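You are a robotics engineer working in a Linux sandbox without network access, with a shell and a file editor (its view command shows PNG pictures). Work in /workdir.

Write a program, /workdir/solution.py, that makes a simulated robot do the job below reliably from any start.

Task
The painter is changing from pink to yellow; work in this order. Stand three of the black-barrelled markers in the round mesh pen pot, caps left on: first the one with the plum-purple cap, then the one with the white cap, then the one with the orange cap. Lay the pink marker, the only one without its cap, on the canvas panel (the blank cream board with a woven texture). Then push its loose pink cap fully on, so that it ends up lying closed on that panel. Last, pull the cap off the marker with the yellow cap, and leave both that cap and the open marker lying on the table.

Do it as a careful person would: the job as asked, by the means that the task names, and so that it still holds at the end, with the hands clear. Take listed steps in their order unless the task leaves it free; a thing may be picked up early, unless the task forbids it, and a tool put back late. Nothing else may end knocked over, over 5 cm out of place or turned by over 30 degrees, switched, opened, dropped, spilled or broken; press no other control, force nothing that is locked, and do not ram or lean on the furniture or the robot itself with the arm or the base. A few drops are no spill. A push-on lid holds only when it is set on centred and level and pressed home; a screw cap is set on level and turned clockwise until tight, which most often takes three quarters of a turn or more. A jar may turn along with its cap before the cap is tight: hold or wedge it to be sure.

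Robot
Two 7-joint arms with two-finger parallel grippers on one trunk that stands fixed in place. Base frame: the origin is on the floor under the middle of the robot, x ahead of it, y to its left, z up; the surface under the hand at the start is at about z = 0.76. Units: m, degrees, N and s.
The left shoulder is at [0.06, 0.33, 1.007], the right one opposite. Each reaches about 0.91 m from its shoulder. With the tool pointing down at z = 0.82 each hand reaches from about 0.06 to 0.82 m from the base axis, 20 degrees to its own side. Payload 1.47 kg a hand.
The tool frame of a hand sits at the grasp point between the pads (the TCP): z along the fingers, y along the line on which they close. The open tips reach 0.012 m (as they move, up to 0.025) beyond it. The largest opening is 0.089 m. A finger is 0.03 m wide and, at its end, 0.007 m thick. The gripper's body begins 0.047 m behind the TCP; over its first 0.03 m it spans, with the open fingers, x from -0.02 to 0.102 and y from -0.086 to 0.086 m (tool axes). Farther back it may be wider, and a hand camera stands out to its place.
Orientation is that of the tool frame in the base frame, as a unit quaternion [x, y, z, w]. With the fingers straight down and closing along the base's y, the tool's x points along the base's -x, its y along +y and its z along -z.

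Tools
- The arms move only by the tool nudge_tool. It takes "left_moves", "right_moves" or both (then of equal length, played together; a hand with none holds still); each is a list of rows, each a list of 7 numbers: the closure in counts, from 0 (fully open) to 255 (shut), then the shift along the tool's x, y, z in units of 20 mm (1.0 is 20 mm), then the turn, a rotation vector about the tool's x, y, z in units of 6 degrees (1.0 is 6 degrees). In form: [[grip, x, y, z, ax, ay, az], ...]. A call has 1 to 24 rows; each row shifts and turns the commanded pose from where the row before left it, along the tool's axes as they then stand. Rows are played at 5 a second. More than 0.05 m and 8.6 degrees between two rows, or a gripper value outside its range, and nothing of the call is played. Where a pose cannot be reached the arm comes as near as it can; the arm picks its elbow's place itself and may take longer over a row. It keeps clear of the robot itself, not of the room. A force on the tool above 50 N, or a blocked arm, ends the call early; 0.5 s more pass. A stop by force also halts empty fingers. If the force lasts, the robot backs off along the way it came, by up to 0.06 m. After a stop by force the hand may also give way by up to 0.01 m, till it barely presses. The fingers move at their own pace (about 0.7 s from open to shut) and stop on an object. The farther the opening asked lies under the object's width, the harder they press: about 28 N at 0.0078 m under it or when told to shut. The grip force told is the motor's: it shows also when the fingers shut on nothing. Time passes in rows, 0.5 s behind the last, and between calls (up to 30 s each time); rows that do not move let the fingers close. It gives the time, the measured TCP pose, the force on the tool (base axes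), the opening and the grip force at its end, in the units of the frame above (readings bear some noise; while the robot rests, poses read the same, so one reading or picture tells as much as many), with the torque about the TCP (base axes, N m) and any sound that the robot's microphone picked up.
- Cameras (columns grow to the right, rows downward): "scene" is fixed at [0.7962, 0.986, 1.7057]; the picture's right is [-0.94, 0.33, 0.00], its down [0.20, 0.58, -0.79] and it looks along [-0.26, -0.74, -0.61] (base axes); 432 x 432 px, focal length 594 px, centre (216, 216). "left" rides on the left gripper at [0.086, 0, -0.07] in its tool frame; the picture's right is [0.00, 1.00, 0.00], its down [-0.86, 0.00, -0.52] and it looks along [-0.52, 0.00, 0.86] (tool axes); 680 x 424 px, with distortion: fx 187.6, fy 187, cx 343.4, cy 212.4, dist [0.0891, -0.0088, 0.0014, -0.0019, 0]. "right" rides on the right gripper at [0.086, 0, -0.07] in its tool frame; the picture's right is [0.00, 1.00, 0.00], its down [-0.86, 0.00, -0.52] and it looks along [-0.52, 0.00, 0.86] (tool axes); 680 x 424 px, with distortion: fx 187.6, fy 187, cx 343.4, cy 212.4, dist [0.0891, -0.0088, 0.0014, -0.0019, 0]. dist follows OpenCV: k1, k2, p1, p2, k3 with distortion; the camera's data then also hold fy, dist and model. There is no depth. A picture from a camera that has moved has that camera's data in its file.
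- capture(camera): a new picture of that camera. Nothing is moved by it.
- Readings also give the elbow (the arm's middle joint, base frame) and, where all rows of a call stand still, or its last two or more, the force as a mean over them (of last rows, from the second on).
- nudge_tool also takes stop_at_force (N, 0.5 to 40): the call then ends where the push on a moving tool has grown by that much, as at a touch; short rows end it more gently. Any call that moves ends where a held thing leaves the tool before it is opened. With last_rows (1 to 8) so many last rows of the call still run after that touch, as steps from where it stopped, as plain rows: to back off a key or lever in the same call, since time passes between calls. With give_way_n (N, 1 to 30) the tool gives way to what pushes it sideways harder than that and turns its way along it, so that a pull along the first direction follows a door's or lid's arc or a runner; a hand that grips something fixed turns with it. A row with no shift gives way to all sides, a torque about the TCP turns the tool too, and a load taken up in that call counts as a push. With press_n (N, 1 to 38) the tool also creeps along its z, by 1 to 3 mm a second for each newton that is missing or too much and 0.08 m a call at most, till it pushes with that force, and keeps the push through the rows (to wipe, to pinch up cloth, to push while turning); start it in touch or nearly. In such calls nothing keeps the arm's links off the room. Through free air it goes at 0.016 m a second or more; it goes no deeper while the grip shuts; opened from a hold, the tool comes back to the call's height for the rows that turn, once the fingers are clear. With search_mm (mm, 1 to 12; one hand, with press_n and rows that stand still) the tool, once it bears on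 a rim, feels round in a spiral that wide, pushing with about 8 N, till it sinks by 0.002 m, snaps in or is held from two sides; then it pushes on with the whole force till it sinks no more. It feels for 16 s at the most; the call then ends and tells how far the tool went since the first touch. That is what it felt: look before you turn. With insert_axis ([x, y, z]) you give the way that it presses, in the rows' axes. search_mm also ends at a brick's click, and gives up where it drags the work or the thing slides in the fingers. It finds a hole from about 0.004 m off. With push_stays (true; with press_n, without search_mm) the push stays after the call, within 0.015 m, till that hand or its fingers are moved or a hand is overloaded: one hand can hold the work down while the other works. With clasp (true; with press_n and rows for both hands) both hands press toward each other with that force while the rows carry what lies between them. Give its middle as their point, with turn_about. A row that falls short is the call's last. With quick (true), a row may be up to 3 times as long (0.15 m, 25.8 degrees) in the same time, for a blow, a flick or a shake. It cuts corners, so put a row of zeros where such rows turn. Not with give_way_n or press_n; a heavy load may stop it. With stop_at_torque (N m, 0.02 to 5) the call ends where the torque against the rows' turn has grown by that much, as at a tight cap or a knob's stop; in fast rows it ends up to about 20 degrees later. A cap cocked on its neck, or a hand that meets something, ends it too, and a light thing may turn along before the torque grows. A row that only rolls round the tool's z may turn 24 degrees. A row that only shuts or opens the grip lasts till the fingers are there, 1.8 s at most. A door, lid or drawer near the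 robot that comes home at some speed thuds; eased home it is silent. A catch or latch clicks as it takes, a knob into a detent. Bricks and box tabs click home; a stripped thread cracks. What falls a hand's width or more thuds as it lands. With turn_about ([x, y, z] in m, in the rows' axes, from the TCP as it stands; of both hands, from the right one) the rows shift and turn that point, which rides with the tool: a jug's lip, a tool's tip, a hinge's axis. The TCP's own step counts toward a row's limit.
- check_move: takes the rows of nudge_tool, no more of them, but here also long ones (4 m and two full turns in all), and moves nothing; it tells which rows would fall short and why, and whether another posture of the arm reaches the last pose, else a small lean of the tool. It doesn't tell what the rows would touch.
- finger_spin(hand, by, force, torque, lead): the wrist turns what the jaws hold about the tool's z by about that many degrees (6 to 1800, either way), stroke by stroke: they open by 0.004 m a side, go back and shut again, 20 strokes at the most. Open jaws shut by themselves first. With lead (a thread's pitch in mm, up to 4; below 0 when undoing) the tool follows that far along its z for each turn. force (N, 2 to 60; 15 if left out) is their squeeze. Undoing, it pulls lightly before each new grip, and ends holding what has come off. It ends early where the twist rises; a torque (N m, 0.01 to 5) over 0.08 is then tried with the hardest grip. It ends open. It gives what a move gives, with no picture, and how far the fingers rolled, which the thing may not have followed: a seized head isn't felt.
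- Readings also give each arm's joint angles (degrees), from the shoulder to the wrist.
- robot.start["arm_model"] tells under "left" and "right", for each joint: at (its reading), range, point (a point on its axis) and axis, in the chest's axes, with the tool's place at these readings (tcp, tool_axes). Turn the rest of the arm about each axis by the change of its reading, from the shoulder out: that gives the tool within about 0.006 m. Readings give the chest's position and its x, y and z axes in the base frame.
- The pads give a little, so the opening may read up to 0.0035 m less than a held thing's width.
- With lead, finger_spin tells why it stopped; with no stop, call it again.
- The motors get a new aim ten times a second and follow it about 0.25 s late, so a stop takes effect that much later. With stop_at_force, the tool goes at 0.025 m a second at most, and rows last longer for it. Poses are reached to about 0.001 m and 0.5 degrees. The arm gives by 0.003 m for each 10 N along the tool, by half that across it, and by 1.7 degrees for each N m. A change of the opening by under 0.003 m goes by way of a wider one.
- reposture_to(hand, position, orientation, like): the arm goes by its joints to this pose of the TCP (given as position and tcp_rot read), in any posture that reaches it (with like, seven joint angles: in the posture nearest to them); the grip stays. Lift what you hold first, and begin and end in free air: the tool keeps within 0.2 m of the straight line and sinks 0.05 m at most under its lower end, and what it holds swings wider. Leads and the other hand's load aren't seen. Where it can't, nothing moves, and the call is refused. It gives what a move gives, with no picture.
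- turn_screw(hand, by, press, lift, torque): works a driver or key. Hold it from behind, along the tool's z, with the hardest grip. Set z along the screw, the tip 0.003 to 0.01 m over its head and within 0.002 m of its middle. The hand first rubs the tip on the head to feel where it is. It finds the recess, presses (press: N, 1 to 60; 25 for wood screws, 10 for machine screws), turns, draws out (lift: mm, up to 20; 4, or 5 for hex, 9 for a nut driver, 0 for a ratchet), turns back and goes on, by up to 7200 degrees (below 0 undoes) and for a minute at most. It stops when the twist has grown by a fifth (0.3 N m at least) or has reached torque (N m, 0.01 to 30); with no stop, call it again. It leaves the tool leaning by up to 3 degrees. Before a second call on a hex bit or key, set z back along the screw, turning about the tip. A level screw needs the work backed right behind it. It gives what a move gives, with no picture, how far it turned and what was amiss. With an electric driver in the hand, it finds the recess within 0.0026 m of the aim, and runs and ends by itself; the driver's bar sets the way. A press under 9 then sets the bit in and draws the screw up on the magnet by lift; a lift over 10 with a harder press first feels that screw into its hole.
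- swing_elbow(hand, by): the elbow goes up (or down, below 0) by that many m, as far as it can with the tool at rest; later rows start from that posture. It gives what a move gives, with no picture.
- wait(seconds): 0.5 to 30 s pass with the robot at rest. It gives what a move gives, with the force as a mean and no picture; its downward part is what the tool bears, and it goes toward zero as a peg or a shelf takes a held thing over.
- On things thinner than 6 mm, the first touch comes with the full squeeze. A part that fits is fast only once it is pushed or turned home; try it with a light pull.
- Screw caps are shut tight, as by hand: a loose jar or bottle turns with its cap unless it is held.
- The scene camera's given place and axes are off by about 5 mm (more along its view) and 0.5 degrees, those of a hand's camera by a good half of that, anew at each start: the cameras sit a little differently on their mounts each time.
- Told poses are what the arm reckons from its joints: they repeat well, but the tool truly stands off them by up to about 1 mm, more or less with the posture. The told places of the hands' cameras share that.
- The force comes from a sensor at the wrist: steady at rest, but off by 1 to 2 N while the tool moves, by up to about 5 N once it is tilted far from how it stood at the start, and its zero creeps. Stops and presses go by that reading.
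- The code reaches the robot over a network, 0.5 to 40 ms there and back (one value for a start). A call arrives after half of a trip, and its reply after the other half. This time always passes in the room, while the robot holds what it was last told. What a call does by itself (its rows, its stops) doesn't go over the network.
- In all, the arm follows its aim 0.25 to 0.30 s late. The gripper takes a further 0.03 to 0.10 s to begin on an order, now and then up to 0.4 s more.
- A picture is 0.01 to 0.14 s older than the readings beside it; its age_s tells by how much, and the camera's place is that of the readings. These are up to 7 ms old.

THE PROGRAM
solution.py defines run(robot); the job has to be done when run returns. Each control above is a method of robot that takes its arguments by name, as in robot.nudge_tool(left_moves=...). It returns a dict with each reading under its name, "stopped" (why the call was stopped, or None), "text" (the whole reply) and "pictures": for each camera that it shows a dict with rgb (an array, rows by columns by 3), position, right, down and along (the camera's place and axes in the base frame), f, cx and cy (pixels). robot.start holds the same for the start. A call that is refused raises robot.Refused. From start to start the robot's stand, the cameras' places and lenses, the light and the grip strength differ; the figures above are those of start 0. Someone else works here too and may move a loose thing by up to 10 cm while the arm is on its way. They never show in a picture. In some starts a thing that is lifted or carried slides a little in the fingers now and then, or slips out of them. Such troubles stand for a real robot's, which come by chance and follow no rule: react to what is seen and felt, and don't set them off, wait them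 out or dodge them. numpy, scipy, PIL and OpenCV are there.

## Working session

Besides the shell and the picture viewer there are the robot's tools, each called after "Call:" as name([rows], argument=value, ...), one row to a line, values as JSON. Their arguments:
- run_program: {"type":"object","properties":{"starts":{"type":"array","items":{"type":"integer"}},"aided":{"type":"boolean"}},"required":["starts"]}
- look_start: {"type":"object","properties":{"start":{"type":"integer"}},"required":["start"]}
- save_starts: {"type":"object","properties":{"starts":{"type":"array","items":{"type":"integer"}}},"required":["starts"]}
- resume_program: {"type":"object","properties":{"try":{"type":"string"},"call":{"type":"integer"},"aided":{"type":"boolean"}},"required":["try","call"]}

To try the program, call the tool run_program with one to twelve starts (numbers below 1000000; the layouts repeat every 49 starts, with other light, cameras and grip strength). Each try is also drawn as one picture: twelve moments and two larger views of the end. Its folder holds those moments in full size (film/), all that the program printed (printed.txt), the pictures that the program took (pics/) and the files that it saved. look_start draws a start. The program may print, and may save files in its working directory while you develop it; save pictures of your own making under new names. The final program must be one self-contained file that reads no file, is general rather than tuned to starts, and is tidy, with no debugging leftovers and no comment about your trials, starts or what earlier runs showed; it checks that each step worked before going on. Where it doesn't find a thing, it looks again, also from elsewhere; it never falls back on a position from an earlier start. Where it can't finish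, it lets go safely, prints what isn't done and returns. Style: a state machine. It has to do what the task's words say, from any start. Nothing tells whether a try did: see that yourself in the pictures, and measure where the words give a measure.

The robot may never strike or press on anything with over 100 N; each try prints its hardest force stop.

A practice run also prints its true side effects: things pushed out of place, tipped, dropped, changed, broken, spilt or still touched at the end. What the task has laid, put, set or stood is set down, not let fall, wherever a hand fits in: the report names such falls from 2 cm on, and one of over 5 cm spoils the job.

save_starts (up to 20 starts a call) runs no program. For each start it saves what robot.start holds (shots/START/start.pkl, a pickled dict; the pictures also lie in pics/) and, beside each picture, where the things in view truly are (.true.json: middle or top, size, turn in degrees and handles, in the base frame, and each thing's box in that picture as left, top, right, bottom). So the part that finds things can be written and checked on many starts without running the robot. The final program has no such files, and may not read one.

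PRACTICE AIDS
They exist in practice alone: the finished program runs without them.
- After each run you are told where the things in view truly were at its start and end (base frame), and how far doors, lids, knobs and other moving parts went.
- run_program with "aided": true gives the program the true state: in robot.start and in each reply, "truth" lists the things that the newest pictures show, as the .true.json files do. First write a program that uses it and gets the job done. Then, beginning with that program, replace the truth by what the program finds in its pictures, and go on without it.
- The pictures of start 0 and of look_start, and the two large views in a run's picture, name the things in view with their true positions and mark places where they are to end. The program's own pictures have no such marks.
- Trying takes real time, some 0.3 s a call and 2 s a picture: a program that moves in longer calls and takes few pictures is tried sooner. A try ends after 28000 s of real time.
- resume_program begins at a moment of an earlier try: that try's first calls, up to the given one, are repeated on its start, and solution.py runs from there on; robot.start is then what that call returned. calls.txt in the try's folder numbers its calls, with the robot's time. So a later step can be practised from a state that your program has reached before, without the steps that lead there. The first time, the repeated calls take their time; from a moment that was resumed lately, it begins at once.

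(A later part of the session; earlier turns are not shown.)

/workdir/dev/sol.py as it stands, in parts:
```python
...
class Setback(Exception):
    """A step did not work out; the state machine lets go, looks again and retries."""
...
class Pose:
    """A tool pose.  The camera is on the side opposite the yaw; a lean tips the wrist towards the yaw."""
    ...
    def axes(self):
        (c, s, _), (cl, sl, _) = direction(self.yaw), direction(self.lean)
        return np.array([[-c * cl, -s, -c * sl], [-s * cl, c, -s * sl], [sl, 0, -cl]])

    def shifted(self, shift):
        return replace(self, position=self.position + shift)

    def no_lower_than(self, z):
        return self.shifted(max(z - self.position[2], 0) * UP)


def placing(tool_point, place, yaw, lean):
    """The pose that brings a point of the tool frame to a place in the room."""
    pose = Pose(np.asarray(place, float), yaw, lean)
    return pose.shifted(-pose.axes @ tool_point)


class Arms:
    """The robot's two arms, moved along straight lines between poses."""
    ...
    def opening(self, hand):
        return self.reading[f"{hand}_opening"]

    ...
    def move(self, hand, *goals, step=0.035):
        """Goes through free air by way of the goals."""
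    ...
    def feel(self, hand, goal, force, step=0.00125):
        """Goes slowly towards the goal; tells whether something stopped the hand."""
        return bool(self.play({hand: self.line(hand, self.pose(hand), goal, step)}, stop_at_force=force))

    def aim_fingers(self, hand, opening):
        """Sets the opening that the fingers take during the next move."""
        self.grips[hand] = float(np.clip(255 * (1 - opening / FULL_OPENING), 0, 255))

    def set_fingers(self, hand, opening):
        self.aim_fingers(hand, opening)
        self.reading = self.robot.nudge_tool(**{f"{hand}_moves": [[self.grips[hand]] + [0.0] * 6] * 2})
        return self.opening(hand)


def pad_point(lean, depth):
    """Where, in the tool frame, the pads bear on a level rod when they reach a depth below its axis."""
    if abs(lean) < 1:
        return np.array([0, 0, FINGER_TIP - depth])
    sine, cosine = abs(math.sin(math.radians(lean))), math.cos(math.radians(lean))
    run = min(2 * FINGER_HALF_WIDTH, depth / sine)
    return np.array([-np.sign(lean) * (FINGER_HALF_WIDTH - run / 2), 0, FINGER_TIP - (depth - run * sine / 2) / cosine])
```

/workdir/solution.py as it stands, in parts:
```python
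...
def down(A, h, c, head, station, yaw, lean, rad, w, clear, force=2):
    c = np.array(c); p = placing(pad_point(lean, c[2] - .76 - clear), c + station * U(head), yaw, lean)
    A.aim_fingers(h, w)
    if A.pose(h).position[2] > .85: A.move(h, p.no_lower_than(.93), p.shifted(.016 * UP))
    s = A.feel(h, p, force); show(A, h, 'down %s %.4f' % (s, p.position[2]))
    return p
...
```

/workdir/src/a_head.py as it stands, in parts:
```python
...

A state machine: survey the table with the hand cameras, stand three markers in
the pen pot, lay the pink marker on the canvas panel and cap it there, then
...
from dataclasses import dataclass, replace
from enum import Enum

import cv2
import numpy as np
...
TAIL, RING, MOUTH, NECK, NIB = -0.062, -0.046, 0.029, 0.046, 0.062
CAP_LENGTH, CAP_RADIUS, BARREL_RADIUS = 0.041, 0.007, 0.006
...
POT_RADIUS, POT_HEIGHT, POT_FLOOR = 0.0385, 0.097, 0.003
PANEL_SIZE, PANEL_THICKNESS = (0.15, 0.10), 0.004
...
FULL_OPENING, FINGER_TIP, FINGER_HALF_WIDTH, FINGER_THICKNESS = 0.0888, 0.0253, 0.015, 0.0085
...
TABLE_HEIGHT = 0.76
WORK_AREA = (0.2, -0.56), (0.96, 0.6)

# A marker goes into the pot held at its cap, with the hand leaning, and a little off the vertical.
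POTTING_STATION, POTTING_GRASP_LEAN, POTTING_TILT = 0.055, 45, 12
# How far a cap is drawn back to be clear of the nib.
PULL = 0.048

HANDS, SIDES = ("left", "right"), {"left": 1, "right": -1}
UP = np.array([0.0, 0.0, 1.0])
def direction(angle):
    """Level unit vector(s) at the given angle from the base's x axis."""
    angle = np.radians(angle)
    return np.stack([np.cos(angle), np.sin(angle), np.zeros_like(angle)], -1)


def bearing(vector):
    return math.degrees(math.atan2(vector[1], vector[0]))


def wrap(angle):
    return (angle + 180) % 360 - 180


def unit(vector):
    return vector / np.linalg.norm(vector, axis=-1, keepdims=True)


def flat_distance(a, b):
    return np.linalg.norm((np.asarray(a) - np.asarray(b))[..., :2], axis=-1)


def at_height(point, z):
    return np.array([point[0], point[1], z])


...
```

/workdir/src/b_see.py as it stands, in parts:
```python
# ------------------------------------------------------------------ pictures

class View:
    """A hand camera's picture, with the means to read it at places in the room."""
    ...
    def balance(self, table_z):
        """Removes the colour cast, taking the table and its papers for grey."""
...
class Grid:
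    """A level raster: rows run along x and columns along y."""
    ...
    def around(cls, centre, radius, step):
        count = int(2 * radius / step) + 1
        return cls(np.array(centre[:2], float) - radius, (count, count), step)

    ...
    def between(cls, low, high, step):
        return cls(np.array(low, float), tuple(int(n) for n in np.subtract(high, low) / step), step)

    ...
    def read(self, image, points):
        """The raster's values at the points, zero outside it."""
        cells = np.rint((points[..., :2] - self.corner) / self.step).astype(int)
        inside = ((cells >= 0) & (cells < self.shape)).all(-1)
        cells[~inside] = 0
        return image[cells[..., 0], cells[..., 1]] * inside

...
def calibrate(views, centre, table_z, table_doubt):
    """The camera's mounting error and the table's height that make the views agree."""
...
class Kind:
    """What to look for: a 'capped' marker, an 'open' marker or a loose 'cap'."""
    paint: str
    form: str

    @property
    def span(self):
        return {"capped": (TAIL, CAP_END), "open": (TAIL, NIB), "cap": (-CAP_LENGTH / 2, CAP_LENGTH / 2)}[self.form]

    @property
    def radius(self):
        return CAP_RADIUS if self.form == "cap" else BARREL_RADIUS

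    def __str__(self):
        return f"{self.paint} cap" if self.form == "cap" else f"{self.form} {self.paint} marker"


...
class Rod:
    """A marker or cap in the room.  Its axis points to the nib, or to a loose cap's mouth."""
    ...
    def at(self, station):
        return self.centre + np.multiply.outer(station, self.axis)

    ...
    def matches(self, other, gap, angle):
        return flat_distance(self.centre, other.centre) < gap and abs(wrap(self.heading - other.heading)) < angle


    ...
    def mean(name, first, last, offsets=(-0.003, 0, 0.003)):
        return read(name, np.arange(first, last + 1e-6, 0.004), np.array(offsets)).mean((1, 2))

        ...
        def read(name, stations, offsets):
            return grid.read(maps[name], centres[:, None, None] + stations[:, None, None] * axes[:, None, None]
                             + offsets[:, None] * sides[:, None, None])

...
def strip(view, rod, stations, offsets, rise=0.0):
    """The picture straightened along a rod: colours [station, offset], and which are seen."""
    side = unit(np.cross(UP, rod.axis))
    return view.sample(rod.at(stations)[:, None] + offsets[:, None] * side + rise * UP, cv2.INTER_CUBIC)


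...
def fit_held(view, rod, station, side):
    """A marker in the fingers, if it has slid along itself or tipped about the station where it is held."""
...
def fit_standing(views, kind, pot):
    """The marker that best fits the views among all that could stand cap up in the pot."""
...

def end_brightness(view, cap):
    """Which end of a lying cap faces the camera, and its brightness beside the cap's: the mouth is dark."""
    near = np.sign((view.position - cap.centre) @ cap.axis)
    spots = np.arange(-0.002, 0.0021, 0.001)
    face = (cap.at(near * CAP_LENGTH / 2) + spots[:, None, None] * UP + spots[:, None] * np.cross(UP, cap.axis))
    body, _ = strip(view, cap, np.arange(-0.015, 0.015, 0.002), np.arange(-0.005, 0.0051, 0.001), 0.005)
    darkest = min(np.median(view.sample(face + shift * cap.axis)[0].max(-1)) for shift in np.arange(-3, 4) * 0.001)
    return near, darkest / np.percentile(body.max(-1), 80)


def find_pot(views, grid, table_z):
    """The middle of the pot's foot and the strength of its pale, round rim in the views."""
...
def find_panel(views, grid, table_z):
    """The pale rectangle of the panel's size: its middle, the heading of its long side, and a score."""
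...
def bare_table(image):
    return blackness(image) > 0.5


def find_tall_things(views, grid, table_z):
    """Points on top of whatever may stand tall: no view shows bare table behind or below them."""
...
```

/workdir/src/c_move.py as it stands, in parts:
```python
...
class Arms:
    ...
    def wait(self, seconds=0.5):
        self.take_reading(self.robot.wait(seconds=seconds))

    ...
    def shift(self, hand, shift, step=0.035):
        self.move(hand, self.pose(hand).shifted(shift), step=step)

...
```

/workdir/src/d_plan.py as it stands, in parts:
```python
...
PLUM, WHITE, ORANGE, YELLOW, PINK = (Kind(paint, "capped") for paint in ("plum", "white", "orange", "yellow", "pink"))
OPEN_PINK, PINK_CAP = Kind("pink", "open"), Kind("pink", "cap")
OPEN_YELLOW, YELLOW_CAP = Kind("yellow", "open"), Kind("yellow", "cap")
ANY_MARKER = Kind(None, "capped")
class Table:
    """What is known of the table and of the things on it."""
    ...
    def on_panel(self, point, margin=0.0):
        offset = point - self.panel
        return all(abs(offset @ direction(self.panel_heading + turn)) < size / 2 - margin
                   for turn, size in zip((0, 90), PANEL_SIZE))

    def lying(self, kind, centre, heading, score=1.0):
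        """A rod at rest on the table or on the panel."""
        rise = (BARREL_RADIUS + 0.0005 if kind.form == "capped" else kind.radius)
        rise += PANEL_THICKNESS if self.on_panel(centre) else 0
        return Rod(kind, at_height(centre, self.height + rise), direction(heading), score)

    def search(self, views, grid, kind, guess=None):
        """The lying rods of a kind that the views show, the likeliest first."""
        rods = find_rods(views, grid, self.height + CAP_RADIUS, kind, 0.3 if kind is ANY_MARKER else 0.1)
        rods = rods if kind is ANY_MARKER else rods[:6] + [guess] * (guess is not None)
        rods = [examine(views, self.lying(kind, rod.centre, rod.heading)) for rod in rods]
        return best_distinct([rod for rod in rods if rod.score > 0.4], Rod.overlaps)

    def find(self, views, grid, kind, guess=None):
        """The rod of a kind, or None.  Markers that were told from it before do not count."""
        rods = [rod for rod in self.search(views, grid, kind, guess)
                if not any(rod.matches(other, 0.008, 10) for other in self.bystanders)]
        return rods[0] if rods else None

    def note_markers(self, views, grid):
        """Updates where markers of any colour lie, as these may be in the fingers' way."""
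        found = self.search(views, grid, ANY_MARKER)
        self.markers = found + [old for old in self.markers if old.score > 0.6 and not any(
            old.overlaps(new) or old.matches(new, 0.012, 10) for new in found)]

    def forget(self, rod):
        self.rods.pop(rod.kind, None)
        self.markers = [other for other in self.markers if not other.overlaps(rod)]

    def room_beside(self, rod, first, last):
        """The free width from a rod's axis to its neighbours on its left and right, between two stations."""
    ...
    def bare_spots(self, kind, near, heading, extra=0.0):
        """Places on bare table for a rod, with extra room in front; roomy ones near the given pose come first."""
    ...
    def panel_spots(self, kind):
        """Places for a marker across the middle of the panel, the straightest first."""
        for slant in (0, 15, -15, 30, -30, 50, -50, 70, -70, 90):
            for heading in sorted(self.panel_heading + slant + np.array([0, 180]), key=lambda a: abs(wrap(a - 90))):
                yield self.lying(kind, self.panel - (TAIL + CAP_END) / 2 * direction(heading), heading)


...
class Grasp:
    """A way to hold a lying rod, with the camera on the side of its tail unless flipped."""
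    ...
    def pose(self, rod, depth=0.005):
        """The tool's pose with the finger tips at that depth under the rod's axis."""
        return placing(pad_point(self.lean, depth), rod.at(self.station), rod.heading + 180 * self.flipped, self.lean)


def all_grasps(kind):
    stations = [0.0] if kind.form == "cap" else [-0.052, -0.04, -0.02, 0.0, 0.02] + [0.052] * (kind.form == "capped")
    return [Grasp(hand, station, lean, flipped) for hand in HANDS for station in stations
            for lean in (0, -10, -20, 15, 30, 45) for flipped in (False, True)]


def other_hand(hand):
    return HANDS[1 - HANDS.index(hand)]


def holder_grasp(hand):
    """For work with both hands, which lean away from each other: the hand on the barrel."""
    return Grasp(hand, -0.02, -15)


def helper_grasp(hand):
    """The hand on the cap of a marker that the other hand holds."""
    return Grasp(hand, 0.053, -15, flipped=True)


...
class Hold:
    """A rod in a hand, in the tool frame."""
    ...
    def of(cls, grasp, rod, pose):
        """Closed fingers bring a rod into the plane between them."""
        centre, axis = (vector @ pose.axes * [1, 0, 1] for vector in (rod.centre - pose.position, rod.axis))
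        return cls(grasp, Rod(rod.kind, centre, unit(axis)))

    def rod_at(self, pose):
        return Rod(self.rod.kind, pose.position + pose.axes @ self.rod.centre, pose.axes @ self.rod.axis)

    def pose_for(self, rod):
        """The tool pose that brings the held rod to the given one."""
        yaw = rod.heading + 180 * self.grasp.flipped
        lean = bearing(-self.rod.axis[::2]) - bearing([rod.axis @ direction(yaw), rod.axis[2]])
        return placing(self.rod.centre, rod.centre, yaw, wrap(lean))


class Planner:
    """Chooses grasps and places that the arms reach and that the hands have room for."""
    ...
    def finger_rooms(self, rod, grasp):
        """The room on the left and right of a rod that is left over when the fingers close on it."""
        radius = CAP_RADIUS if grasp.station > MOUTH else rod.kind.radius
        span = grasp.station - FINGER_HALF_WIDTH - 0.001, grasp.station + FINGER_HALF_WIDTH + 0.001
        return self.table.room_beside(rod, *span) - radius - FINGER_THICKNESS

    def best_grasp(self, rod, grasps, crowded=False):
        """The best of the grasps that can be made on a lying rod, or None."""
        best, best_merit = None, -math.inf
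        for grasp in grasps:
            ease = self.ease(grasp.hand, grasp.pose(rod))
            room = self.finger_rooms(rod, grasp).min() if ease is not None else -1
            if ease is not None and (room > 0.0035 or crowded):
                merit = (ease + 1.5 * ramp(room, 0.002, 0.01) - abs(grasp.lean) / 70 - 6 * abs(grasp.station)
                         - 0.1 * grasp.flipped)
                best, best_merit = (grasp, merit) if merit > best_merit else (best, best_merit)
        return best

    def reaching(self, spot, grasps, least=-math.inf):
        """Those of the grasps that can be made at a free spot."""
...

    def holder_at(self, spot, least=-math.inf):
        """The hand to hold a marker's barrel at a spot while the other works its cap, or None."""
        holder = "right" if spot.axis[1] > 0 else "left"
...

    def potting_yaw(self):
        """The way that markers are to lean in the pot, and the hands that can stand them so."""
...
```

```bash
cd /workdir; cat > src/e_hands.py <<'E'


# ------------------------------------------------------- looking and handling

class Worker:
    """Looks for things, picks them up and puts them down."""

    def __init__(self, robot):
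        self.robot, self.arms, self.table = robot, Arms(robot), Table()
        self.planner = Planner(self.arms, self.table)
        self.mounts = {hand: np.zeros(6) for hand in HANDS}
        self.holds = {}
        self.loose = [PLUM, WHITE, ORANGE, YELLOW, OPEN_PINK, PINK_CAP]
        self.spoilt = set()
        self.mouth_known = False
        self.surveys = 0

    # Getting about.

    def park(self, hand):
        now = self.arms.pose(hand)
        place = np.array([0.36, 0.44 * SIDES[hand], self.table.cruise + 0.07])
        if np.linalg.norm(now.position - place) > 0.02:
            yaw = bearing(place - self.arms.shoulders[hand]) + np.clip(self.arms.twist(hand, now), 30, 330)
            goal = Pose(place, yaw, now.lean if hand in self.holds else 0.0)
            self.arms.move(hand, now.no_lower_than(self.table.cruise), goal, step=self.pace(hand))

    def pace(self, hand):
        return 0.025 if hand in self.holds else 0.045

    def travel(self, hand, goal, alone=True):
        """Goes to the goal over everything on the table, with the other arm out of the way."""
        if alone:
            self.park(other_hand(hand))
        now, cruise = self.arms.pose(hand), self.table.cruise
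        near = flat_distance(now.position, goal.position) < 0.05 and abs(wrap(now.yaw - goal.yaw)) < 20
        via = [] if near else [now.no_lower_than(cruise), goal.no_lower_than(cruise)]
        self.arms.move(hand, *via, goal, step=self.pace(hand))

    # Looking.

    def look(self, hand):
        picture = self.robot.capture(camera=hand)["pictures"][hand]
        return View(picture, self.mounts[hand], self.arms.opening(hand)).balance(self.table.height)

    def look_from(self, hand, pose):
        if hand not in self.holds:
            self.arms.aim_fingers(hand, FULL_OPENING)
        self.travel(hand, pose)
        return self.look(hand)

    def look_down_on(self, point, **how):
        """A picture from above a point, by the hand that holds a marker if there is one."""
        hands = [hand for hand, hold in self.holds.items() if hold.rod.kind.form != "cap"]
        viewpoint = self.planner.viewpoint(point, hands or [hand for hand in HANDS if hand not in self.holds], **how)
        if viewpoint is None:
            raise Setback("no hand can get a view of the place")
        return self.look_from(*viewpoint)

    def look_around(self, hand, place, leaning):
        """Pictures in four directions from one place, and two more with the hand leaning."""
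        turns = [(30, 0, 0), (120, 0, 0), (210, 0, 0), (300, 0, 0)] + [(270, 30, -0.02), (90, 30, 0.03)] * leaning
        poses = [Pose(place + rise * UP, bearing(place - self.arms.shoulders[hand]) + SIDES[hand] * twist, lean)
                 for twist, lean, rise in turns]
        if not leaning and abs(self.arms.twist(hand, self.arms.pose(hand)) - self.arms.twist(hand, poses[0])) > 135:
            poses.reverse()
        return [self.look_from(hand, pose) for pose in poses]

    def survey_places(self):
        """Where the hands look around from; each survey is made from elsewhere."""
        x, y = SURVEY_PLACES[self.surveys % len(SURVEY_PLACES)]
        self.surveys += 1
        return {hand: np.array([x, SIDES[hand] * y, self.table.cruise]) for hand in HANDS}

    def calibrate_cameras(self):
        """Surveys the table, and learns its height and how the hand cameras sit on their mounts."""
        table, places = self.table, self.survey_places()
        views = {hand: self.look_around(hand, places[hand], leaning=True) for hand in HANDS}
        table.views = views["left"] + views["right"]

        def solve(doubt):
            fits = [calibrate(views[hand], places[hand], table.height, doubt) for hand in HANDS]
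            if None in fits:
                raise Setback("the pictures show too little to calibrate the cameras")
            self.mounts = {hand: mount for hand, (mount, _) in zip(HANDS, fits)}
            return float(np.mean([height for _, height in fits]))

        table.height = solve(0.01)
        table.read_fixtures([View(self.robot.start["pictures"][hand], self.mounts[hand]) for hand in HANDS])
        table.height = self.touch_table("right")
        solve(1e-5)
        table.read_rods(self.loose)

    def touch_table(self, hand):
        """The table's height, felt with the finger tips."""
        grasp = Grasp(hand, 0.0, 0)
        spot = self.free_spot(PINK_CAP, self.arms.pose(hand).position, self.arms.pose(hand).yaw,
                              lambda spot: self.planner.reaching(spot, [grasp], 1.0))
        level = Pose(at_height(spot.centre, self.table.height + FINGER_TIP), spot.heading)
        self.arms.aim_fingers(hand, 0.01)
        self.travel(hand, level.shifted(0.012 * UP))
        touched = self.arms.feel(hand, level.shifted(-0.012 * UP), 2)
        height = self.arms.pose(hand).position[2] - FINGER_TIP
        self.arms.shift(hand, 0.03 * UP)
        if not touched or abs(height - self.table.height) > 0.008:
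            raise Setback("the table is not at the height at which it was seen")
        return height

    def survey(self):
        """Looks the whole table over anew."""
        places = self.survey_places()
        self.table.views = [view for hand in HANDS for view in self.look_around(hand, places[hand], leaning=False)]
        self.table.read_fixtures()
        self.table.read_rods(self.loose)
        self.mouth_known = False

    def known(self, kind):
        if kind not in self.table.rods:
            raise Setback(f"the {kind} is not in sight")
        return self.table.rods[kind]

    def sight(self, view, kind):
        """Finds a rod anew near where it was last seen; None if the picture does not show it."""
        old = self.known(kind)
        rod = self.table.find([view], Grid.around(old.centre, 0.19, 0.001), kind, old)
        if rod is None:
            return None
        if kind.form == "cap":
            rod = replace(rod, axis=rod.axis * math.copysign(1, rod.axis @ old.axis))
            self.mouth_known &= rod.matches(old, 0.015, 20)
        self.table.forget(old)
        self.table.note_markers([view], Grid.around(rod.centre, 0.17, 0.001))
        self.table.rods[kind] = rod
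        return rod

    def look_for(self, kind):
        """Finds a rod from above where it was last seen, if need be from two directions."""
        for turn in (None, self.known(kind).heading + 90):
            rod = self.sight(self.look_down_on(self.known(kind).centre, yaw=turn), kind)
            if rod is not None:
                return rod
        raise Setback(f"the {kind} is no longer where it was")

    def find_mouth(self, kind):
        """Looks at both ends of a loose cap, and points its axis at the darker, open one."""
        cap, brightness = self.known(kind), []
        for end in (1, -1):
            view = self.look_down_on(cap.at(end * 0.11), yaw=bearing(-end * cap.axis), height=0.13, lean=0)
            seen = self.sight(view, kind) or self.look_for(kind)
            if not seen.matches(cap, 0.015, 20):
                return
            brightness.append(end_brightness(view, seen, end))
        self.table.rods[kind] = replace(seen, axis=seen.axis if brightness[0] < brightness[1] else -seen.axis)
        self.mouth_known = True

    def look_at_panel(self):
        """Finds the panel again, following it if it has been moved.  Gives the last picture."""
        table = self.table
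        for _ in range(4):
            view = self.look_down_on(table.panel)
            centre, heading, score = find_panel([view], Grid.around(table.panel, 0.24, 0.002), table.height)
            if score < 0.4:
                break
            still = flat_distance(centre, table.panel) < 0.012
            table.panel, table.panel_heading = centre, heading
            if still and score > 0.55:
                return view
        raise Setback("the panel is no longer where it was")

    def sight_pot(self, views):
        """Finds the pot again; tells whether it is still about where it was."""
        centre, strength = find_pot(views, Grid.around(self.table.pot, 0.17, 0.001), self.table.height)
        if strength < 0.3:
            raise Setback("the pot is no longer where it was")
        still = flat_distance(centre, self.table.pot) < 0.008
        self.table.pot = centre
        return still

    def stand_in_pot(self, kinds):
        """Those of the markers that two pictures from above show standing in the pot."""
        views = [self.look_down_on(self.table.pot + [0, aside, 0], height=0.3) for aside in (0.02, -0.02)]
        self.sight_pot(views)
        return [kind for kind in kinds if fit_standing(views, kind, self.table.pot).score > 0.3]

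    def check_hold(self, hand, view):
        """Makes sure that the hand still holds its rod, and notes whether a marker has moved in the fingers."""
        hold, pose = self.holds[hand], self.arms.pose(hand)
        if self.arms.opening(hand) < 0.008:
            raise Setback(f"the {hold.rod.kind} has slipped out of the fingers")
        if hold.rod.kind.form != "cap":
            rod = fit_held(view, hold.rod_at(pose), hold.station, pose.axes[:, 1])
            if rod.score > 0.8:
                self.holds[hand] = Hold.of(hold.grasp, rod, pose)

    # Picking up.

    def hover(self, kind, wishes, anyhow):
        """Hovers over a rod until a look from there bears out a grasp: a wished one, else anyhow any."""
        for _ in range(12):
            if kind == PINK_CAP and not self.mouth_known:
                self.find_mouth(kind)
                continue
            rod = self.known(kind)
            choices = [[grasp for grasp in grasps if (kind, grasp) not in self.spoilt]
                       for grasps in (wishes, all_grasps(kind) * anyhow)]
            grasp = self.planner.best_grasp(rod, choices[0]) or self.planner.best_grasp(rod, choices[1])
            crowded = grasp is None
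            if crowded:
                grasp = self.planner.best_grasp(rod, rolling_grasps(kind) * anyhow, least_room=-math.inf)
            if grasp is None:
                raise Setback(f"no hand can get at the {kind}")
            self.arms.aim_fingers(grasp.hand, 0.065)
            self.travel(grasp.hand, grasp.pose(rod).shifted(HOVER * UP))
            view = self.look(grasp.hand)
            seen = self.sight(view, kind)
            if seen is None:
                self.look_for(kind)
            elif seen.matches(rod, 0.012, 8):
                if crowded:
                    self.roll_aside(seen, grasp)
                elif self.planner.best_grasp(seen, [grasp], least_room=0.003):
                    return grasp, seen, view
        raise Setback(f"no grasp on the {kind} was borne out")

    def roll_aside(self, rod, grasp):
        """Rolls a rod away from its nearest neighbour under the shut finger tips."""
        left, right = self.table.room_beside(rod, *rod.kind.span)
        away = np.cross(UP, rod.axis) * (1 if left > right else -1)
        top = grasp.pose(rod, 0.0001).shifted(rod.kind.radius * UP - 0.0035 * away)
        self.arms.aim_fingers(grasp.hand, 0.0)
        self.arms.move(grasp.hand, top.shifted(0.007 * UP), step=0.007)
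        if self.arms.feel(grasp.hand, top.shifted(-0.003 * UP), 1.5, step=0.001):
            self.arms.shift(grasp.hand, 0.015 * away - 0.0005 * UP, step=0.002)
            self.table.forget(rod)
            self.table.rods[rod.kind] = replace(rod, centre=rod.centre + 0.0075 * away)
        self.arms.shift(grasp.hand, 0.015 * UP, step=0.004)

    def close_on(self, rod, grasp, view):
        """Lowers the fingers around a lying rod and shuts them.  Over paper they stay high, lest they pinch it."""
        hand, side = grasp.hand, np.cross(UP, rod.axis)
        beside, seen = strip(view, rod, grasp.station + np.arange(-0.018, 0.0181, 0.002),
                             np.r_[-0.022:-0.01:0.002, 0.011:0.023:0.002], -rod.kind.radius)
        tip_height = self.table.height + 0.0013
        if self.table.on_panel(rod.at(grasp.station)):
            tip_height += PANEL_THICKNESS
        elif (seen & ~bare_table(beside)).mean() > 0.08:
            rod, tip_height = replace(rod, centre=rod.centre + 0.001 * UP), self.table.height + 0.0038
        rooms = self.planner.finger_rooms(rod, grasp)
        widths = rooms if rooms.min() < 0.007 else self.table.room_beside(rod, *rod.kind.span).clip(0, 0.016)
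        bias = np.clip((widths[0] - widths[1]) / 4, -0.001, 0.001)
        radius = grasp.radius(rod.kind)
        pose = grasp.pose(rod, rod.centre[2] - tip_height).shifted(bias * side)
        self.arms.aim_fingers(hand, 2 * (radius + np.clip(rooms.min() / 2, 0.002, 0.004) + abs(bias)))
        self.arms.move(hand, pose.shifted(0.017 * UP), step=0.006)
        self.arms.feel(hand, pose, 2.5, step=0.002)
        self.spoilt.add((rod.kind, grasp))
        if tip_height + self.arms.pose(hand).position[2] - pose.position[2] > rod.centre[2] - 0.0015:
            raise Setback(f"the fingers did not get down beside the {rod.kind}")
        if not -0.0015 < self.arms.set_fingers(hand, 0.0) - 2 * radius < 0.002:
            self.spoilt.discard((rod.kind, grasp))
            raise Setback(f"the fingers did not close on the {rod.kind}")
        self.spoilt = {(kind, spoilt) for kind, spoilt in self.spoilt if kind != rod.kind}
        self.holds[hand] = Hold.of(grasp, rod, self.arms.pose(hand))
        self.table.forget(rod)
        return bias * side

    def pick_up(self, kind, wishes):
        """Lifts a rod with one of the wished grasps, first laying it where one can be made.  Gives the hand."""
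        for _ in range(3):
            grasp, rod, view = self.hover(kind, wishes, anyhow=True)
            away = self.close_on(rod, grasp, view)
            low = self.arms.pose(grasp.hand)
            self.arms.move(grasp.hand, low.shifted(2 * away + 0.002 * UP), low.shifted(2 * away + 0.015 * UP), step=0.004)
            if grasp in wishes:
                return grasp.hand
            self.put_down(grasp.hand, self.free_spot(kind, rod.centre, rod.heading, lambda spot: (
                self.planner.reaching(spot, [grasp], 0.8) and self.planner.reaching(spot, wishes, 1.5))))
        raise Setback(f"the {kind} could not be taken as needed")

    # Putting down.

    def free_spot(self, kind, near, heading, suits, extra=0.0):
        spot = next(filter(suits, self.table.bare_spots(kind, near, heading, extra)), None)
        if spot is None:
            raise Setback(f"there is no free place for the {kind}")
        return spot

    def put_down(self, hand, spot):
        self.travel(hand, self.holds[hand].pose_for(spot).shifted(HOVER * UP))
        self.check_hold(hand, self.look(hand))
        self.arms.move(hand, self.holds[hand].pose_for(spot).shifted(0.007 * UP), step=0.012)
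        self.set_down_here(hand)

    def set_down_here(self, hand):
        """Lowers the held rod until it lies, lets go of it and lifts the hand off."""
        rod = self.holds[hand].rod_at(self.arms.pose(hand))
        spot = self.table.lying(rod.kind, rod.centre, rod.heading)
        low = self.holds[hand].pose_for(spot)
        self.arms.feel(hand, low.shifted(-0.005 * UP), 1.5, step=0.001)
        if self.arms.pose(hand).position[2] > low.position[2] + 0.004:
            self.arms.feel(hand, low, 5)
        self.table.rods[rod.kind] = spot
        self.release(hand)

    def release(self, hand):
        """Opens the fingers only a little, so that nothing rolls away, and draws them back."""
        self.holds.pop(hand, None)
        self.arms.set_fingers(hand, max(self.arms.opening(hand), 0.012) + 0.005)
        self.arms.wait()
        self.arms.shift(hand, 0.025 * UP, step=0.006)

    def let_go(self):
        """Sets down whatever the hands still hold, and frees them."""
        self.arms.wait()
        for hand in sorted(HANDS, key=lambda hand: (self.arms.pose(hand).position[2] > self.table.height + 0.06,
                                                    hand in self.holds)):
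            pose, hold = self.arms.pose(hand), self.holds.get(hand)
            if hold is None or self.arms.opening(hand) < 0.008:
                self.release(hand)
                continue
            rod = hold.rod_at(pose)
            if rod.at(np.array(rod.kind.span))[:, 2].max() < self.table.height + 0.04:
                self.set_down_here(hand)
                continue
            if rod.axis[2] > 0.4:
                high = pose.no_lower_than(self.table.cruise + 0.1)
                inward = 0.08 * unit(self.arms.shoulders[hand] - high.position) * [1, 1, 0]
                self.arms.move(hand, high, Pose(high.position + inward, high.yaw, hold.grasp.lean), step=0.02)
            self.put_down(hand, self.free_spot(rod.kind, pose.position, rod.heading,
                                               lambda spot: self.planner.reaching(spot, [hold.grasp], 1.0)))
E
cat > src/f_job.py <<'E'


# ---------------------------------------------------------- the state machine

class State(Enum):
    PREPARE = "survey the table"
    POT_PLUM = "stand the plum marker in the pot"
    POT_WHITE = "stand the white marker in the pot"
    POT_ORANGE = "stand the orange marker in the pot"
    LAY_PINK = "lay the pink marker on the panel"
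    CAP_PINK = "push the pink cap on"
    LEAVE_PINK = "leave the pink marker closed on the panel"
    FETCH_YELLOW = "bring the yellow marker within reach of both hands"
    UNCAP_YELLOW = "pull the yellow cap off"
    LEAVE_YELLOW = "leave the yellow marker and its cap on the table"
    INSPECT = "check that everything still holds"
    DONE = "done"


POTTED = {State.POT_PLUM: PLUM, State.POT_WHITE: WHITE, State.POT_ORANGE: ORANGE}
# Where the markers' feet go in the pot: towards the side that they lean to, and across it.
FEET = [(-0.008, 0.0), (-0.012, 0.014), (-0.012, -0.014), (-0.022, 0.0), (0.002, 0.0)]
MOST_TRIES = 6


class Job(Worker):
    """Each state does one step and checks it.  After a setback the hands let go, look again and retry it."""

    def __init__(self, robot):
        super().__init__(robot)
        self.finished = set()
        self.released_in_pot = set()
        self.potting_yaw = None
        self.actions = {
            State.PREPARE: self.prepare, State.LAY_PINK: self.lay_pink, State.CAP_PINK: self.cap_pink,
            State.LEAVE_PINK: self.leave_pink, State.FETCH_YELLOW: self.fetch_yellow,
            State.UNCAP_YELLOW: self.uncap_yellow, State.LEAVE_YELLOW: self.leave_yellow, State.INSPECT: self.inspect,
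            **{state: partial(self.pot_marker, kind) for state, kind in POTTED.items()}}

    def run(self):
        state, tries, upset = State.PREPARE, Counter(), False
        while state is not State.DONE and tries[state] < MOST_TRIES:
            tries[state] += 1
            try:
                if upset:
                    self.recover(state)
                upset = False
                redo = self.actions[state]()
            except (Setback, self.robot.Refused) as trouble:
                print(f"Setback ({state.value}): {trouble}")
                upset = True
                continue
            self.finished = (self.finished | {state}) - ({state, redo} if redo else set())
            state = next(state for state in State if state not in self.finished)
        self.clear_hands()
        undone = [state.value for state in State if state not in self.finished and state is not State.DONE]
        print(f"Not done: {'; '.join(undone)}." if undone else "The job is done.")

    def recover(self, state):
        self.let_go()
        if state is not State.PREPARE:
            self.survey()

    def clear_hands(self):
        steps = [self.let_go] * (2 * bool(self.holds)) + [partial(self.park, hand) for hand in HANDS]
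        for step in steps:
            try:
                step()
            except (Setback, self.robot.Refused) as trouble:
                print(f"Setback (clear the hands): {trouble}")

    def became(self, old, new):
        """Notes which rods lie loose on the table from now on."""
        self.loose = [kind for kind in self.loose if kind not in old + new] + new

    # The states.  Each returns None when its step is done, or an earlier state that has to be done again.

    def prepare(self):
        self.calibrate_cameras()
        rods = [self.known(kind) for kind in self.loose]
        self.table.bystanders = [other for other in self.table.markers if not any(map(other.overlaps, rods))]

    def pot_marker(self, kind):
        if kind in self.table.rods:
            yaw, hands = self.planner.potting_yaw()
            hand = self.pick_up(kind, [Grasp(hand, POTTING_STATION, POTTING_GRASP_LEAN) for hand in hands])
            self.released_in_pot.discard(kind)
            self.lower_into_pot(hand, yaw)
            self.released_in_pot.add(kind)
            if not self.stand_in_pot([kind]):
                raise Setback(f"the {kind} is not seen in the pot")
        elif not self.stand_in_pot([kind]) and kind not in self.released_in_pot:
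            raise Setback(f"the {kind} is not in sight")
        self.became([kind], [])

    def lower_into_pot(self, hand, yaw):
        kind, count = self.holds[hand].rod.kind, len(self.released_in_pot)
        axis = direction(yaw) * math.sin(math.radians(POTTING_TILT)) + UP * math.cos(math.radians(POTTING_TILT))

        def standing(along, across):
            foot = self.table.pot + along * direction(yaw) + across * direction(yaw + 90) + POT_FLOOR * UP
            return self.holds[hand].pose_for(Rod(kind, foot - TAIL * axis, axis), lying=False)

        start, over = self.arms.pose(hand).no_lower_than(self.table.cruise), standing(0, 0).shifted(0.14 * axis)
        middle = replace(start, position=at_height((start.position + over.position) / 2, over.position[2]))
        self.arms.move(hand, start, middle, step=self.pace(hand))
        for foot in FEET[count:] + FEET[:count]:
            for _ in range(4):
                self.arms.move(hand, standing(*foot).shifted(0.14 * axis), step=self.pace(hand))
                view = self.look(hand)
                self.check_hold(hand, view)
                if self.sight_pot([view]):
                    break
            home = standing(*foot)
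            self.arms.move(hand, home.shifted(0.135 * axis), step=0.01)
            if not self.arms.feel(hand, home.shifted(0.008 * axis), 2.5, step=0.005):
                self.arms.feel(hand, home.shifted(-0.012 * axis), 1.5)
            if self.arms.opening(hand) < 0.008:
                raise Setback(f"the {kind} has slipped out of the fingers")
            if (self.arms.pose(hand).position - home.position) @ axis < 0.015:
                del self.holds[hand]
                self.arms.set_fingers(hand, 0.021)
                self.arms.shift(hand, -0.06 * home.axes[:, 2] + 0.01 * UP, step=0.01)
                return
            self.arms.move(hand, home.shifted(0.14 * axis), step=0.015)
        raise Setback(f"the {kind} found no way down into the pot")

    def lay_pink(self):
        self.lay_on_panel(OPEN_PINK, self.planner.holder_at)
        if not self.lies_on_panel(OPEN_PINK):
            raise Setback("the pink marker does not lie on the panel")

    def lay_on_panel(self, kind, suits):
        def spot_for(grasps):
            for spot in filter(suits, self.table.panel_spots(kind)):
                if self.planner.reaching(spot, grasps):
                    return spot
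            raise Setback("the hands have no room over the panel")

        grasps = [grasp for grasp in all_grasps(kind) if abs(grasp.lean) < 25]
        hand = self.pick_up(kind, self.planner.reaching(spot_for(grasps), grasps))
        self.look_at_panel()
        self.put_down(hand, spot_for([self.holds[hand].grasp]))

    def lies_on_panel(self, kind):
        rod = self.sight(self.look_at_panel(), kind) or self.look_for(kind)
        return self.table.on_panel(rod.centre, 0.02) and all(self.table.on_panel(rod.at(end), -0.02) for end in kind.span)

    def hold_barrel(self, kind, hand):
        """Takes a marker where it lies and raises its front a little, with its tail left on the ground."""
        grasp, rod, view = self.hover(kind, [holder_grasp(hand)], anyhow=False)
        self.close_on(rod, grasp, view)
        rod = self.holds[hand].rod_at(self.arms.pose(hand))
        axis = unit(rod.axis + 0.035 * UP)
        self.arms.move(hand, self.holds[hand].pose_for(Rod(kind, rod.at(TAIL) - TAIL * axis, axis)), step=0.001)
        return self.holds[hand].rod_at(self.arms.pose(hand))

    def cap_pink(self):
        marker = self.known(OPEN_PINK)
        holder = self.planner.holder_at(marker)
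        if holder is None or not self.table.on_panel(marker.centre, 0.02):
            return State.LAY_PINK
        helper = self.pick_up(PINK_CAP, [Grasp(other_hand(holder), -0.003, -15)])
        marker = self.hold_barrel(OPEN_PINK, holder)
        home = self.holds[helper].pose_for(Rod(PINK_CAP, marker.at(MOUTH + CAP_LENGTH / 2), -marker.axis))
        ready = home.shifted(0.044 * marker.axis)
        self.travel(helper, ready.shifted(0.012 * UP), alone=False)
        self.arms.move(helper, ready, step=0.004)
        self.arms.heard = ""
        for force, beyond in ((10, 0.009), (20, 0.018)):
            self.arms.feel(helper, home.shifted(-beyond * marker.axis), force, step=0.002)
            if "snap" in self.arms.heard:
                break
        else:
            self.arms.move(helper, ready, step=0.004)
            raise Setback("the pink cap did not snap on")
        self.became([OPEN_PINK, PINK_CAP], [PINK])
        self.holds[holder].rod.kind = PINK
        del self.holds[helper]

    def leave_pink(self):
        if self.holds:
            self.let_go()
        if not self.lies_on_panel(PINK):
            self.lay_on_panel(PINK, lambda spot: True)
            if not self.lies_on_panel(PINK):
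                raise Setback("the pink marker does not lie on the panel")

    def fetch_yellow(self):
        rod, grasps = self.known(YELLOW), [grasp for grasp in all_grasps(YELLOW) if abs(grasp.lean) < 35]
        spot = self.free_spot(YELLOW, rod.centre, rod.heading, lambda spot: self.planner.holder_at(spot, 0.9), PULL)
        self.put_down(self.pick_up(YELLOW, self.planner.reaching(spot, grasps)), spot)

    def uncap_yellow(self):
        holder = self.planner.holder_at(self.known(YELLOW))
        if holder is None:
            return State.FETCH_YELLOW
        helper, marker = other_hand(holder), self.hold_barrel(YELLOW, holder)
        grasp = helper_grasp(helper)
        pose = Hold.of(grasp, self.table.lying(YELLOW, marker.centre, marker.heading), grasp.pose(
            self.table.lying(YELLOW, marker.centre, marker.heading), 0.007)).pose_for(marker)
        self.arms.aim_fingers(helper, 0.026)
        self.travel(helper, pose.shifted(0.02 * UP), alone=False)
        self.arms.feel(helper, pose, 3, step=0.002)
        if not 0.0128 < self.arms.set_fingers(helper, 0.0) < 0.0165 or self.arms.opening(holder) < 0.008:
            raise Setback("the fingers did not close on the yellow cap")
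        cap = Rod(YELLOW_CAP, marker.at(MOUTH + CAP_LENGTH / 2), -marker.axis)
        hold = Hold.of(replace(grasp, flipped=False), cap, self.arms.pose(helper))
        self.arms.heard = ""
        try:
            self.arms.shift(helper, (PULL + 0.004) * marker.axis, step=0.004)
        finally:
            if "pop" in self.arms.heard:
                self.became([YELLOW], [OPEN_YELLOW, YELLOW_CAP])
                self.holds[holder].rod.kind, self.holds[helper] = OPEN_YELLOW, hold
                self.finished.add(State.UNCAP_YELLOW)
        if YELLOW in self.loose:
            raise Setback("the yellow cap did not come off")

    def leave_yellow(self):
        if self.holds:
            self.let_go()
        for kind in (OPEN_YELLOW, YELLOW_CAP):
            self.look_for(kind)

    def inspect(self):
        if not self.lies_on_panel(PINK):
            return State.LEAVE_PINK
        standing = self.stand_in_pot(list(POTTED.values()))
        for state, kind in POTTED.items():
            if kind not in standing:
                rod = self.table.find([self.look_down_on(self.table.pot)], Grid.around(self.table.pot, 0.25, 0.001), kind)
                if rod is not None and flat_distance(rod.centre, self.table.pot) > POT_RADIUS:
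                    self.table.rods[kind] = rod
                    self.became([], [kind])
                    return state


def run(robot):
    Job(robot).run()
E
python3 - <<'E'
def edit(path,*pairs):
    s=open(path).read()
    for a,b in pairs:
        assert s.count(a)==1,(a,s.count(a))
        s=s.replace(a,b)
    open(path,'w').write(s)
edit('/workdir/src/a_head.py',("from enum import Enum\n","from enum import Enum\nfrom functools import partial\n"),
 ("WORK_AREA = (0.2, -0.56), (0.96, 0.6)\n","WORK_AREA = (0.2, -0.56), (0.96, 0.6)\nSURVEY_PLACES = [(0.58, 0.15), (0.52, 0.22), (0.63, 0.1), (0.42, 0.36)]\n"),
 ("# How far a cap is drawn back to be clear of the nib.\nPULL = 0.048\n","# How far a cap is drawn back to be clear of the nib, and how high a hand hovers for a last look.\nPULL, HOVER = 0.048, 0.045\n"))
edit('/workdir/src/b_see.py',('''def end_brightness(view, cap):
    """Which end of a lying cap faces the camera, and its brightness beside the cap's: the mouth is dark."""
    near = np.sign((view.position - cap.centre) @ cap.axis)
''','''def end_brightness(view, cap, end):
    """The brightness of one end (1 or -1) of a lying cap beside that of its wall: the mouth is dark."""
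'''),("cap.at(near * CAP_LENGTH / 2)","cap.at(end * CAP_LENGTH / 2)"),("return near, darkest /","return darkest /"))
edit('/workdir/src/d_plan.py',
('''    def note_markers(self''','''    def read_fixtures(self, far_views=()):
        """Finds the pot and the panel in the survey, and with the help of views from afar all tall things."""
        pot, strength = find_pot(self.views, Grid.between(*WORK_AREA, 0.0015), self.height)
        panel, heading, score = find_panel(self.views, Grid.between(*WORK_AREA, 0.002), self.height)
        if strength < 0.3 or score < 0.55:
            raise Setback("the pot is not in sight" if strength < 0.3 else "the panel is not in sight")
        self.pot, self.panel, self.panel_heading = pot, panel, heading
        if far_views:
            tall = find_tall_things(self.views + far_views, Grid.between(*WORK_AREA, 0.012), self.height)
            self.tall = tall[flat_distance(tall, pot) > POT_RADIUS + 0.04]
            self.near_edge = min(pot[0] - POT_RADIUS, panel[0] - PANEL_SIZE[1] / 2) - 0.04

    def read_rods(self, kinds):
        grid = Grid.between(*WORK_AREA, 0.001)
        self.markers = self.search(self.views, grid, ANY_MARKER)
        self.rods = {kind: rod for kind in kinds if (rod := self.find(self.views, grid, kind)) is not None}

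    def note_markers(self'''),
('''        return placing(pad_point(self.lean, depth), rod.at(self.station), rod.heading + 180 * self.flipped, self.lean)
''','''        return placing(pad_point(self.lean, depth), rod.at(self.station), rod.heading + 180 * self.flipped, self.lean)

    def radius(self, kind):
        return CAP_RADIUS if self.station > MOUTH else kind.radius
'''),
('''def other_hand(hand):''','''def rolling_grasps(kind):
    return [grasp for grasp in all_grasps(kind) if -0.03 < grasp.station < 0.01]


def other_hand(hand):'''),
('''    def pose_for(self, rod):
        """The tool pose that brings the held rod to the given one."""
''','''    @property
    def station(self):
        return (pad_point(self.grasp.lean, 0.005) - self.rod.centre) @ self.rod.axis

    def pose_for(self, rod, lying=True):
        """The tool pose that brings the held rod to the given one, leaning no more than the table allows."""
'''),
('''        lean = bearing(-self.rod.axis[::2]) - bearing([rod.axis @ direction(yaw), rod.axis[2]])
        return placing(self.rod.centre, rod.centre, yaw, wrap(lean))
''','''        lean = wrap(bearing(-self.rod.axis[::2]) - bearing([rod.axis @ direction(yaw), rod.axis[2]]))
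        lean = np.clip(lean, -24, 50) if lying else lean
        return placing(self.rod.at(self.station), rod.at(self.station), yaw, lean)
'''),
('''        radius = CAP_RADIUS if grasp.station > MOUTH else rod.kind.radius
''',''),("*span) - radius - FINGER","*span) - grasp.radius(rod.kind) - FINGER"),
("grasps, crowded=False):","grasps, least_room=0.0045):"),("(room > 0.0035 or crowded)","room > least_room"))
edit('/workdir/src/f_job.py',("        self.potting_yaw = None\n",""))
E
cat > dev/hook.py <<'E'


# ---- development hook
import time as _time, pickle as _pickle, functools as _ft, builtins as _b
_LOG = open('log.txt', 'w'); _T = [0.0]; _TRUTH = {}; _VIEWS = []
def say(*a):
    _LOG.write('%6.1f ' % _T[0] + ' '.join(str(x) for x in a) + '\n'); _LOG.flush()
def print(*a):
    say('PRINT', *a); _b.print('%.0f' % _T[0], *[str(x)[:150] for x in a])
def _f(x):
    if isinstance(x, Rod):
        s = '<%s %s h%.1f e%.1f s%.2f' % (x.kind, np.round(x.centre * 1e3, 1).tolist(), x.heading, math.degrees(math.asin(np.clip(x.axis[2], -1, 1))), x.score)
        n = ('%s marker cap' if x.kind.form == 'cap' else '%s paint marker') % x.kind.paint
        if n in _TRUTH:
            d = (x.centre - _TRUTH[n]['centre']) * 1e3; a = direction(x.heading)
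            s += ' err(%.1f %.1f %.1f) tilt%s' % (d @ a, d @ np.cross(UP, a), d[2], _TRUTH[n].get('tilt'))
        return s + '>'
    if isinstance(x, Pose): return '[%s y%.0f l%.0f]' % (np.round(x.position * 1e3, 1).tolist(), x.yaw, x.lean)
    if isinstance(x, Grasp): return 'G(%s %.0f %d%s)' % (x.hand, x.station * 1e3, x.lean, ' flip' * x.flipped)
    if isinstance(x, View): return 'view'
    if isinstance(x, np.ndarray): return str(np.round(x, 4).tolist()) if x.size < 8 else 'array%s' % (x.shape,)
    if isinstance(x, (list, tuple)): return '(%s)' % ', '.join(_f(y) for y in x) if len(x) < 5 else '(%d items)' % len(x)
    if isinstance(x, float): return '%.4f' % x
    if callable(x) or isinstance(x, Grid): return '.'
    return str(x)
def _trace(owner, names, enter=False, args=True):
    for name in names.split():
        fn = owner[name] if isinstance(owner, dict) else getattr(owner, name)
        def w(*a, _fn=fn, _n=name, **k):
            shown = [_f(x) for x in (a if isinstance(owner, dict) else a[1:])] if args else []
            if enter: say('>', _n, *shown)
            r = _fn(*a, **k)
            if not enter: say('  ', _n, *[s for s in shown if s not in ('.', 'view', '(view)')], '->', _f(r))
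            return r
        if isinstance(owner, dict): owner[name] = w
        else: setattr(owner, name, w)
_trace(Job, 'prepare pot_marker lower_into_pot lay_pink cap_pink leave_pink fetch_yellow uncap_yellow leave_yellow inspect recover', True)
_trace(Worker, 'roll_aside close_on put_down set_down_here let_go survey look_for find_mouth', True)
_trace(Worker, 'touch_table'); _trace(Table, 'find', args=False); _trace(Planner, 'finger_rooms' * 0 + 'potting_yaw')
_trace(globals(), 'find_pot find_panel fit_standing fit_held end_brightness calibrate', args=False)
_trace(Arms, 'set_fingers')
_feel = Arms.feel
def _feel2(s, hand, goal, force, step=0.0015):
    r = _feel(s, hand, goal, force, step); say('   feel', hand, force, r, _f(s.pose(hand)), 'left', np.round((goal.position - s.pose(hand).position) * 1e3, 1).tolist(), s.reading[hand + '_ft_force']); return r
Arms.feel = _feel2
_close = Worker.close_on
def _close2(s, rod, grasp, view):
    say('   rooms', _f(s.planner.finger_rooms(rod, grasp)), _f(s.table.room_beside(rod, *rod.kind.span))); return _close(s, rod, grasp, view)
Worker.close_on = _close2
class _Spy:
    def __init__(s, r): s._r = r; s.start = r.start; s.Refused = r.Refused; s.n = 0; s.last = r.start
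    def __getattr__(s, n):
        def f(**k):
            s.n += 1
            r = getattr(s._r, n)(**k)
            if n == 'capture':
                t = r.get('truth') or []; t = t['things'] if isinstance(t, dict) else t
                _TRUTH.clear(); _TRUTH.update({x['name']: x for x in t if 'centre' in x})
                h = k['camera']; say('   pic', s.n, h)
                _VIEWS.append(dict(n=s.n, hand=h, pic={a: b for a, b in r['pictures'][h].items() if a != 'rgb'}, truth=dict(_TRUTH), mount=_JOB[0].mounts.get(h), reading={a: b for a, b in s.last.items() if a.startswith(('left', 'right'))}))
                _pickle.dump(_VIEWS, open('views.pkl', 'wb'))
            elif n != 'check_move':
                _T[0] = r['time_s']; s.last = r
                for l in r['text'].split('\n'):
                    if not l.startswith(('left_', 'right_', 'chest', 'time_s')) and 'joints allow' not in l and 'as much as was asked' not in l: say('      >>', s.n, l[:200])
            return r
        return f
_JOB = []
def run(robot):
    job = Job(_Spy(robot)); _JOB.append(job); job.run()
E
cat > dev/mk.py <<'E'
import glob,sys
src=''.join(open(f).read() for f in sorted(glob.glob('/workdir/src/[a-z]_*.py')))
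open('/workdir/dev/sol.py','w').write(src)
open('/workdir/solution.py','w').write(src+('' if 'final' in sys.argv else open('/workdir/dev/hook.py').read()))
E
python3 dev/mk.py; wc -l dev/sol.py; python3 -m pyflakes dev/sol.py 2>&1 | head
```

```text
1596 dev/sol.py
python3.13: No module named pyflakes
```

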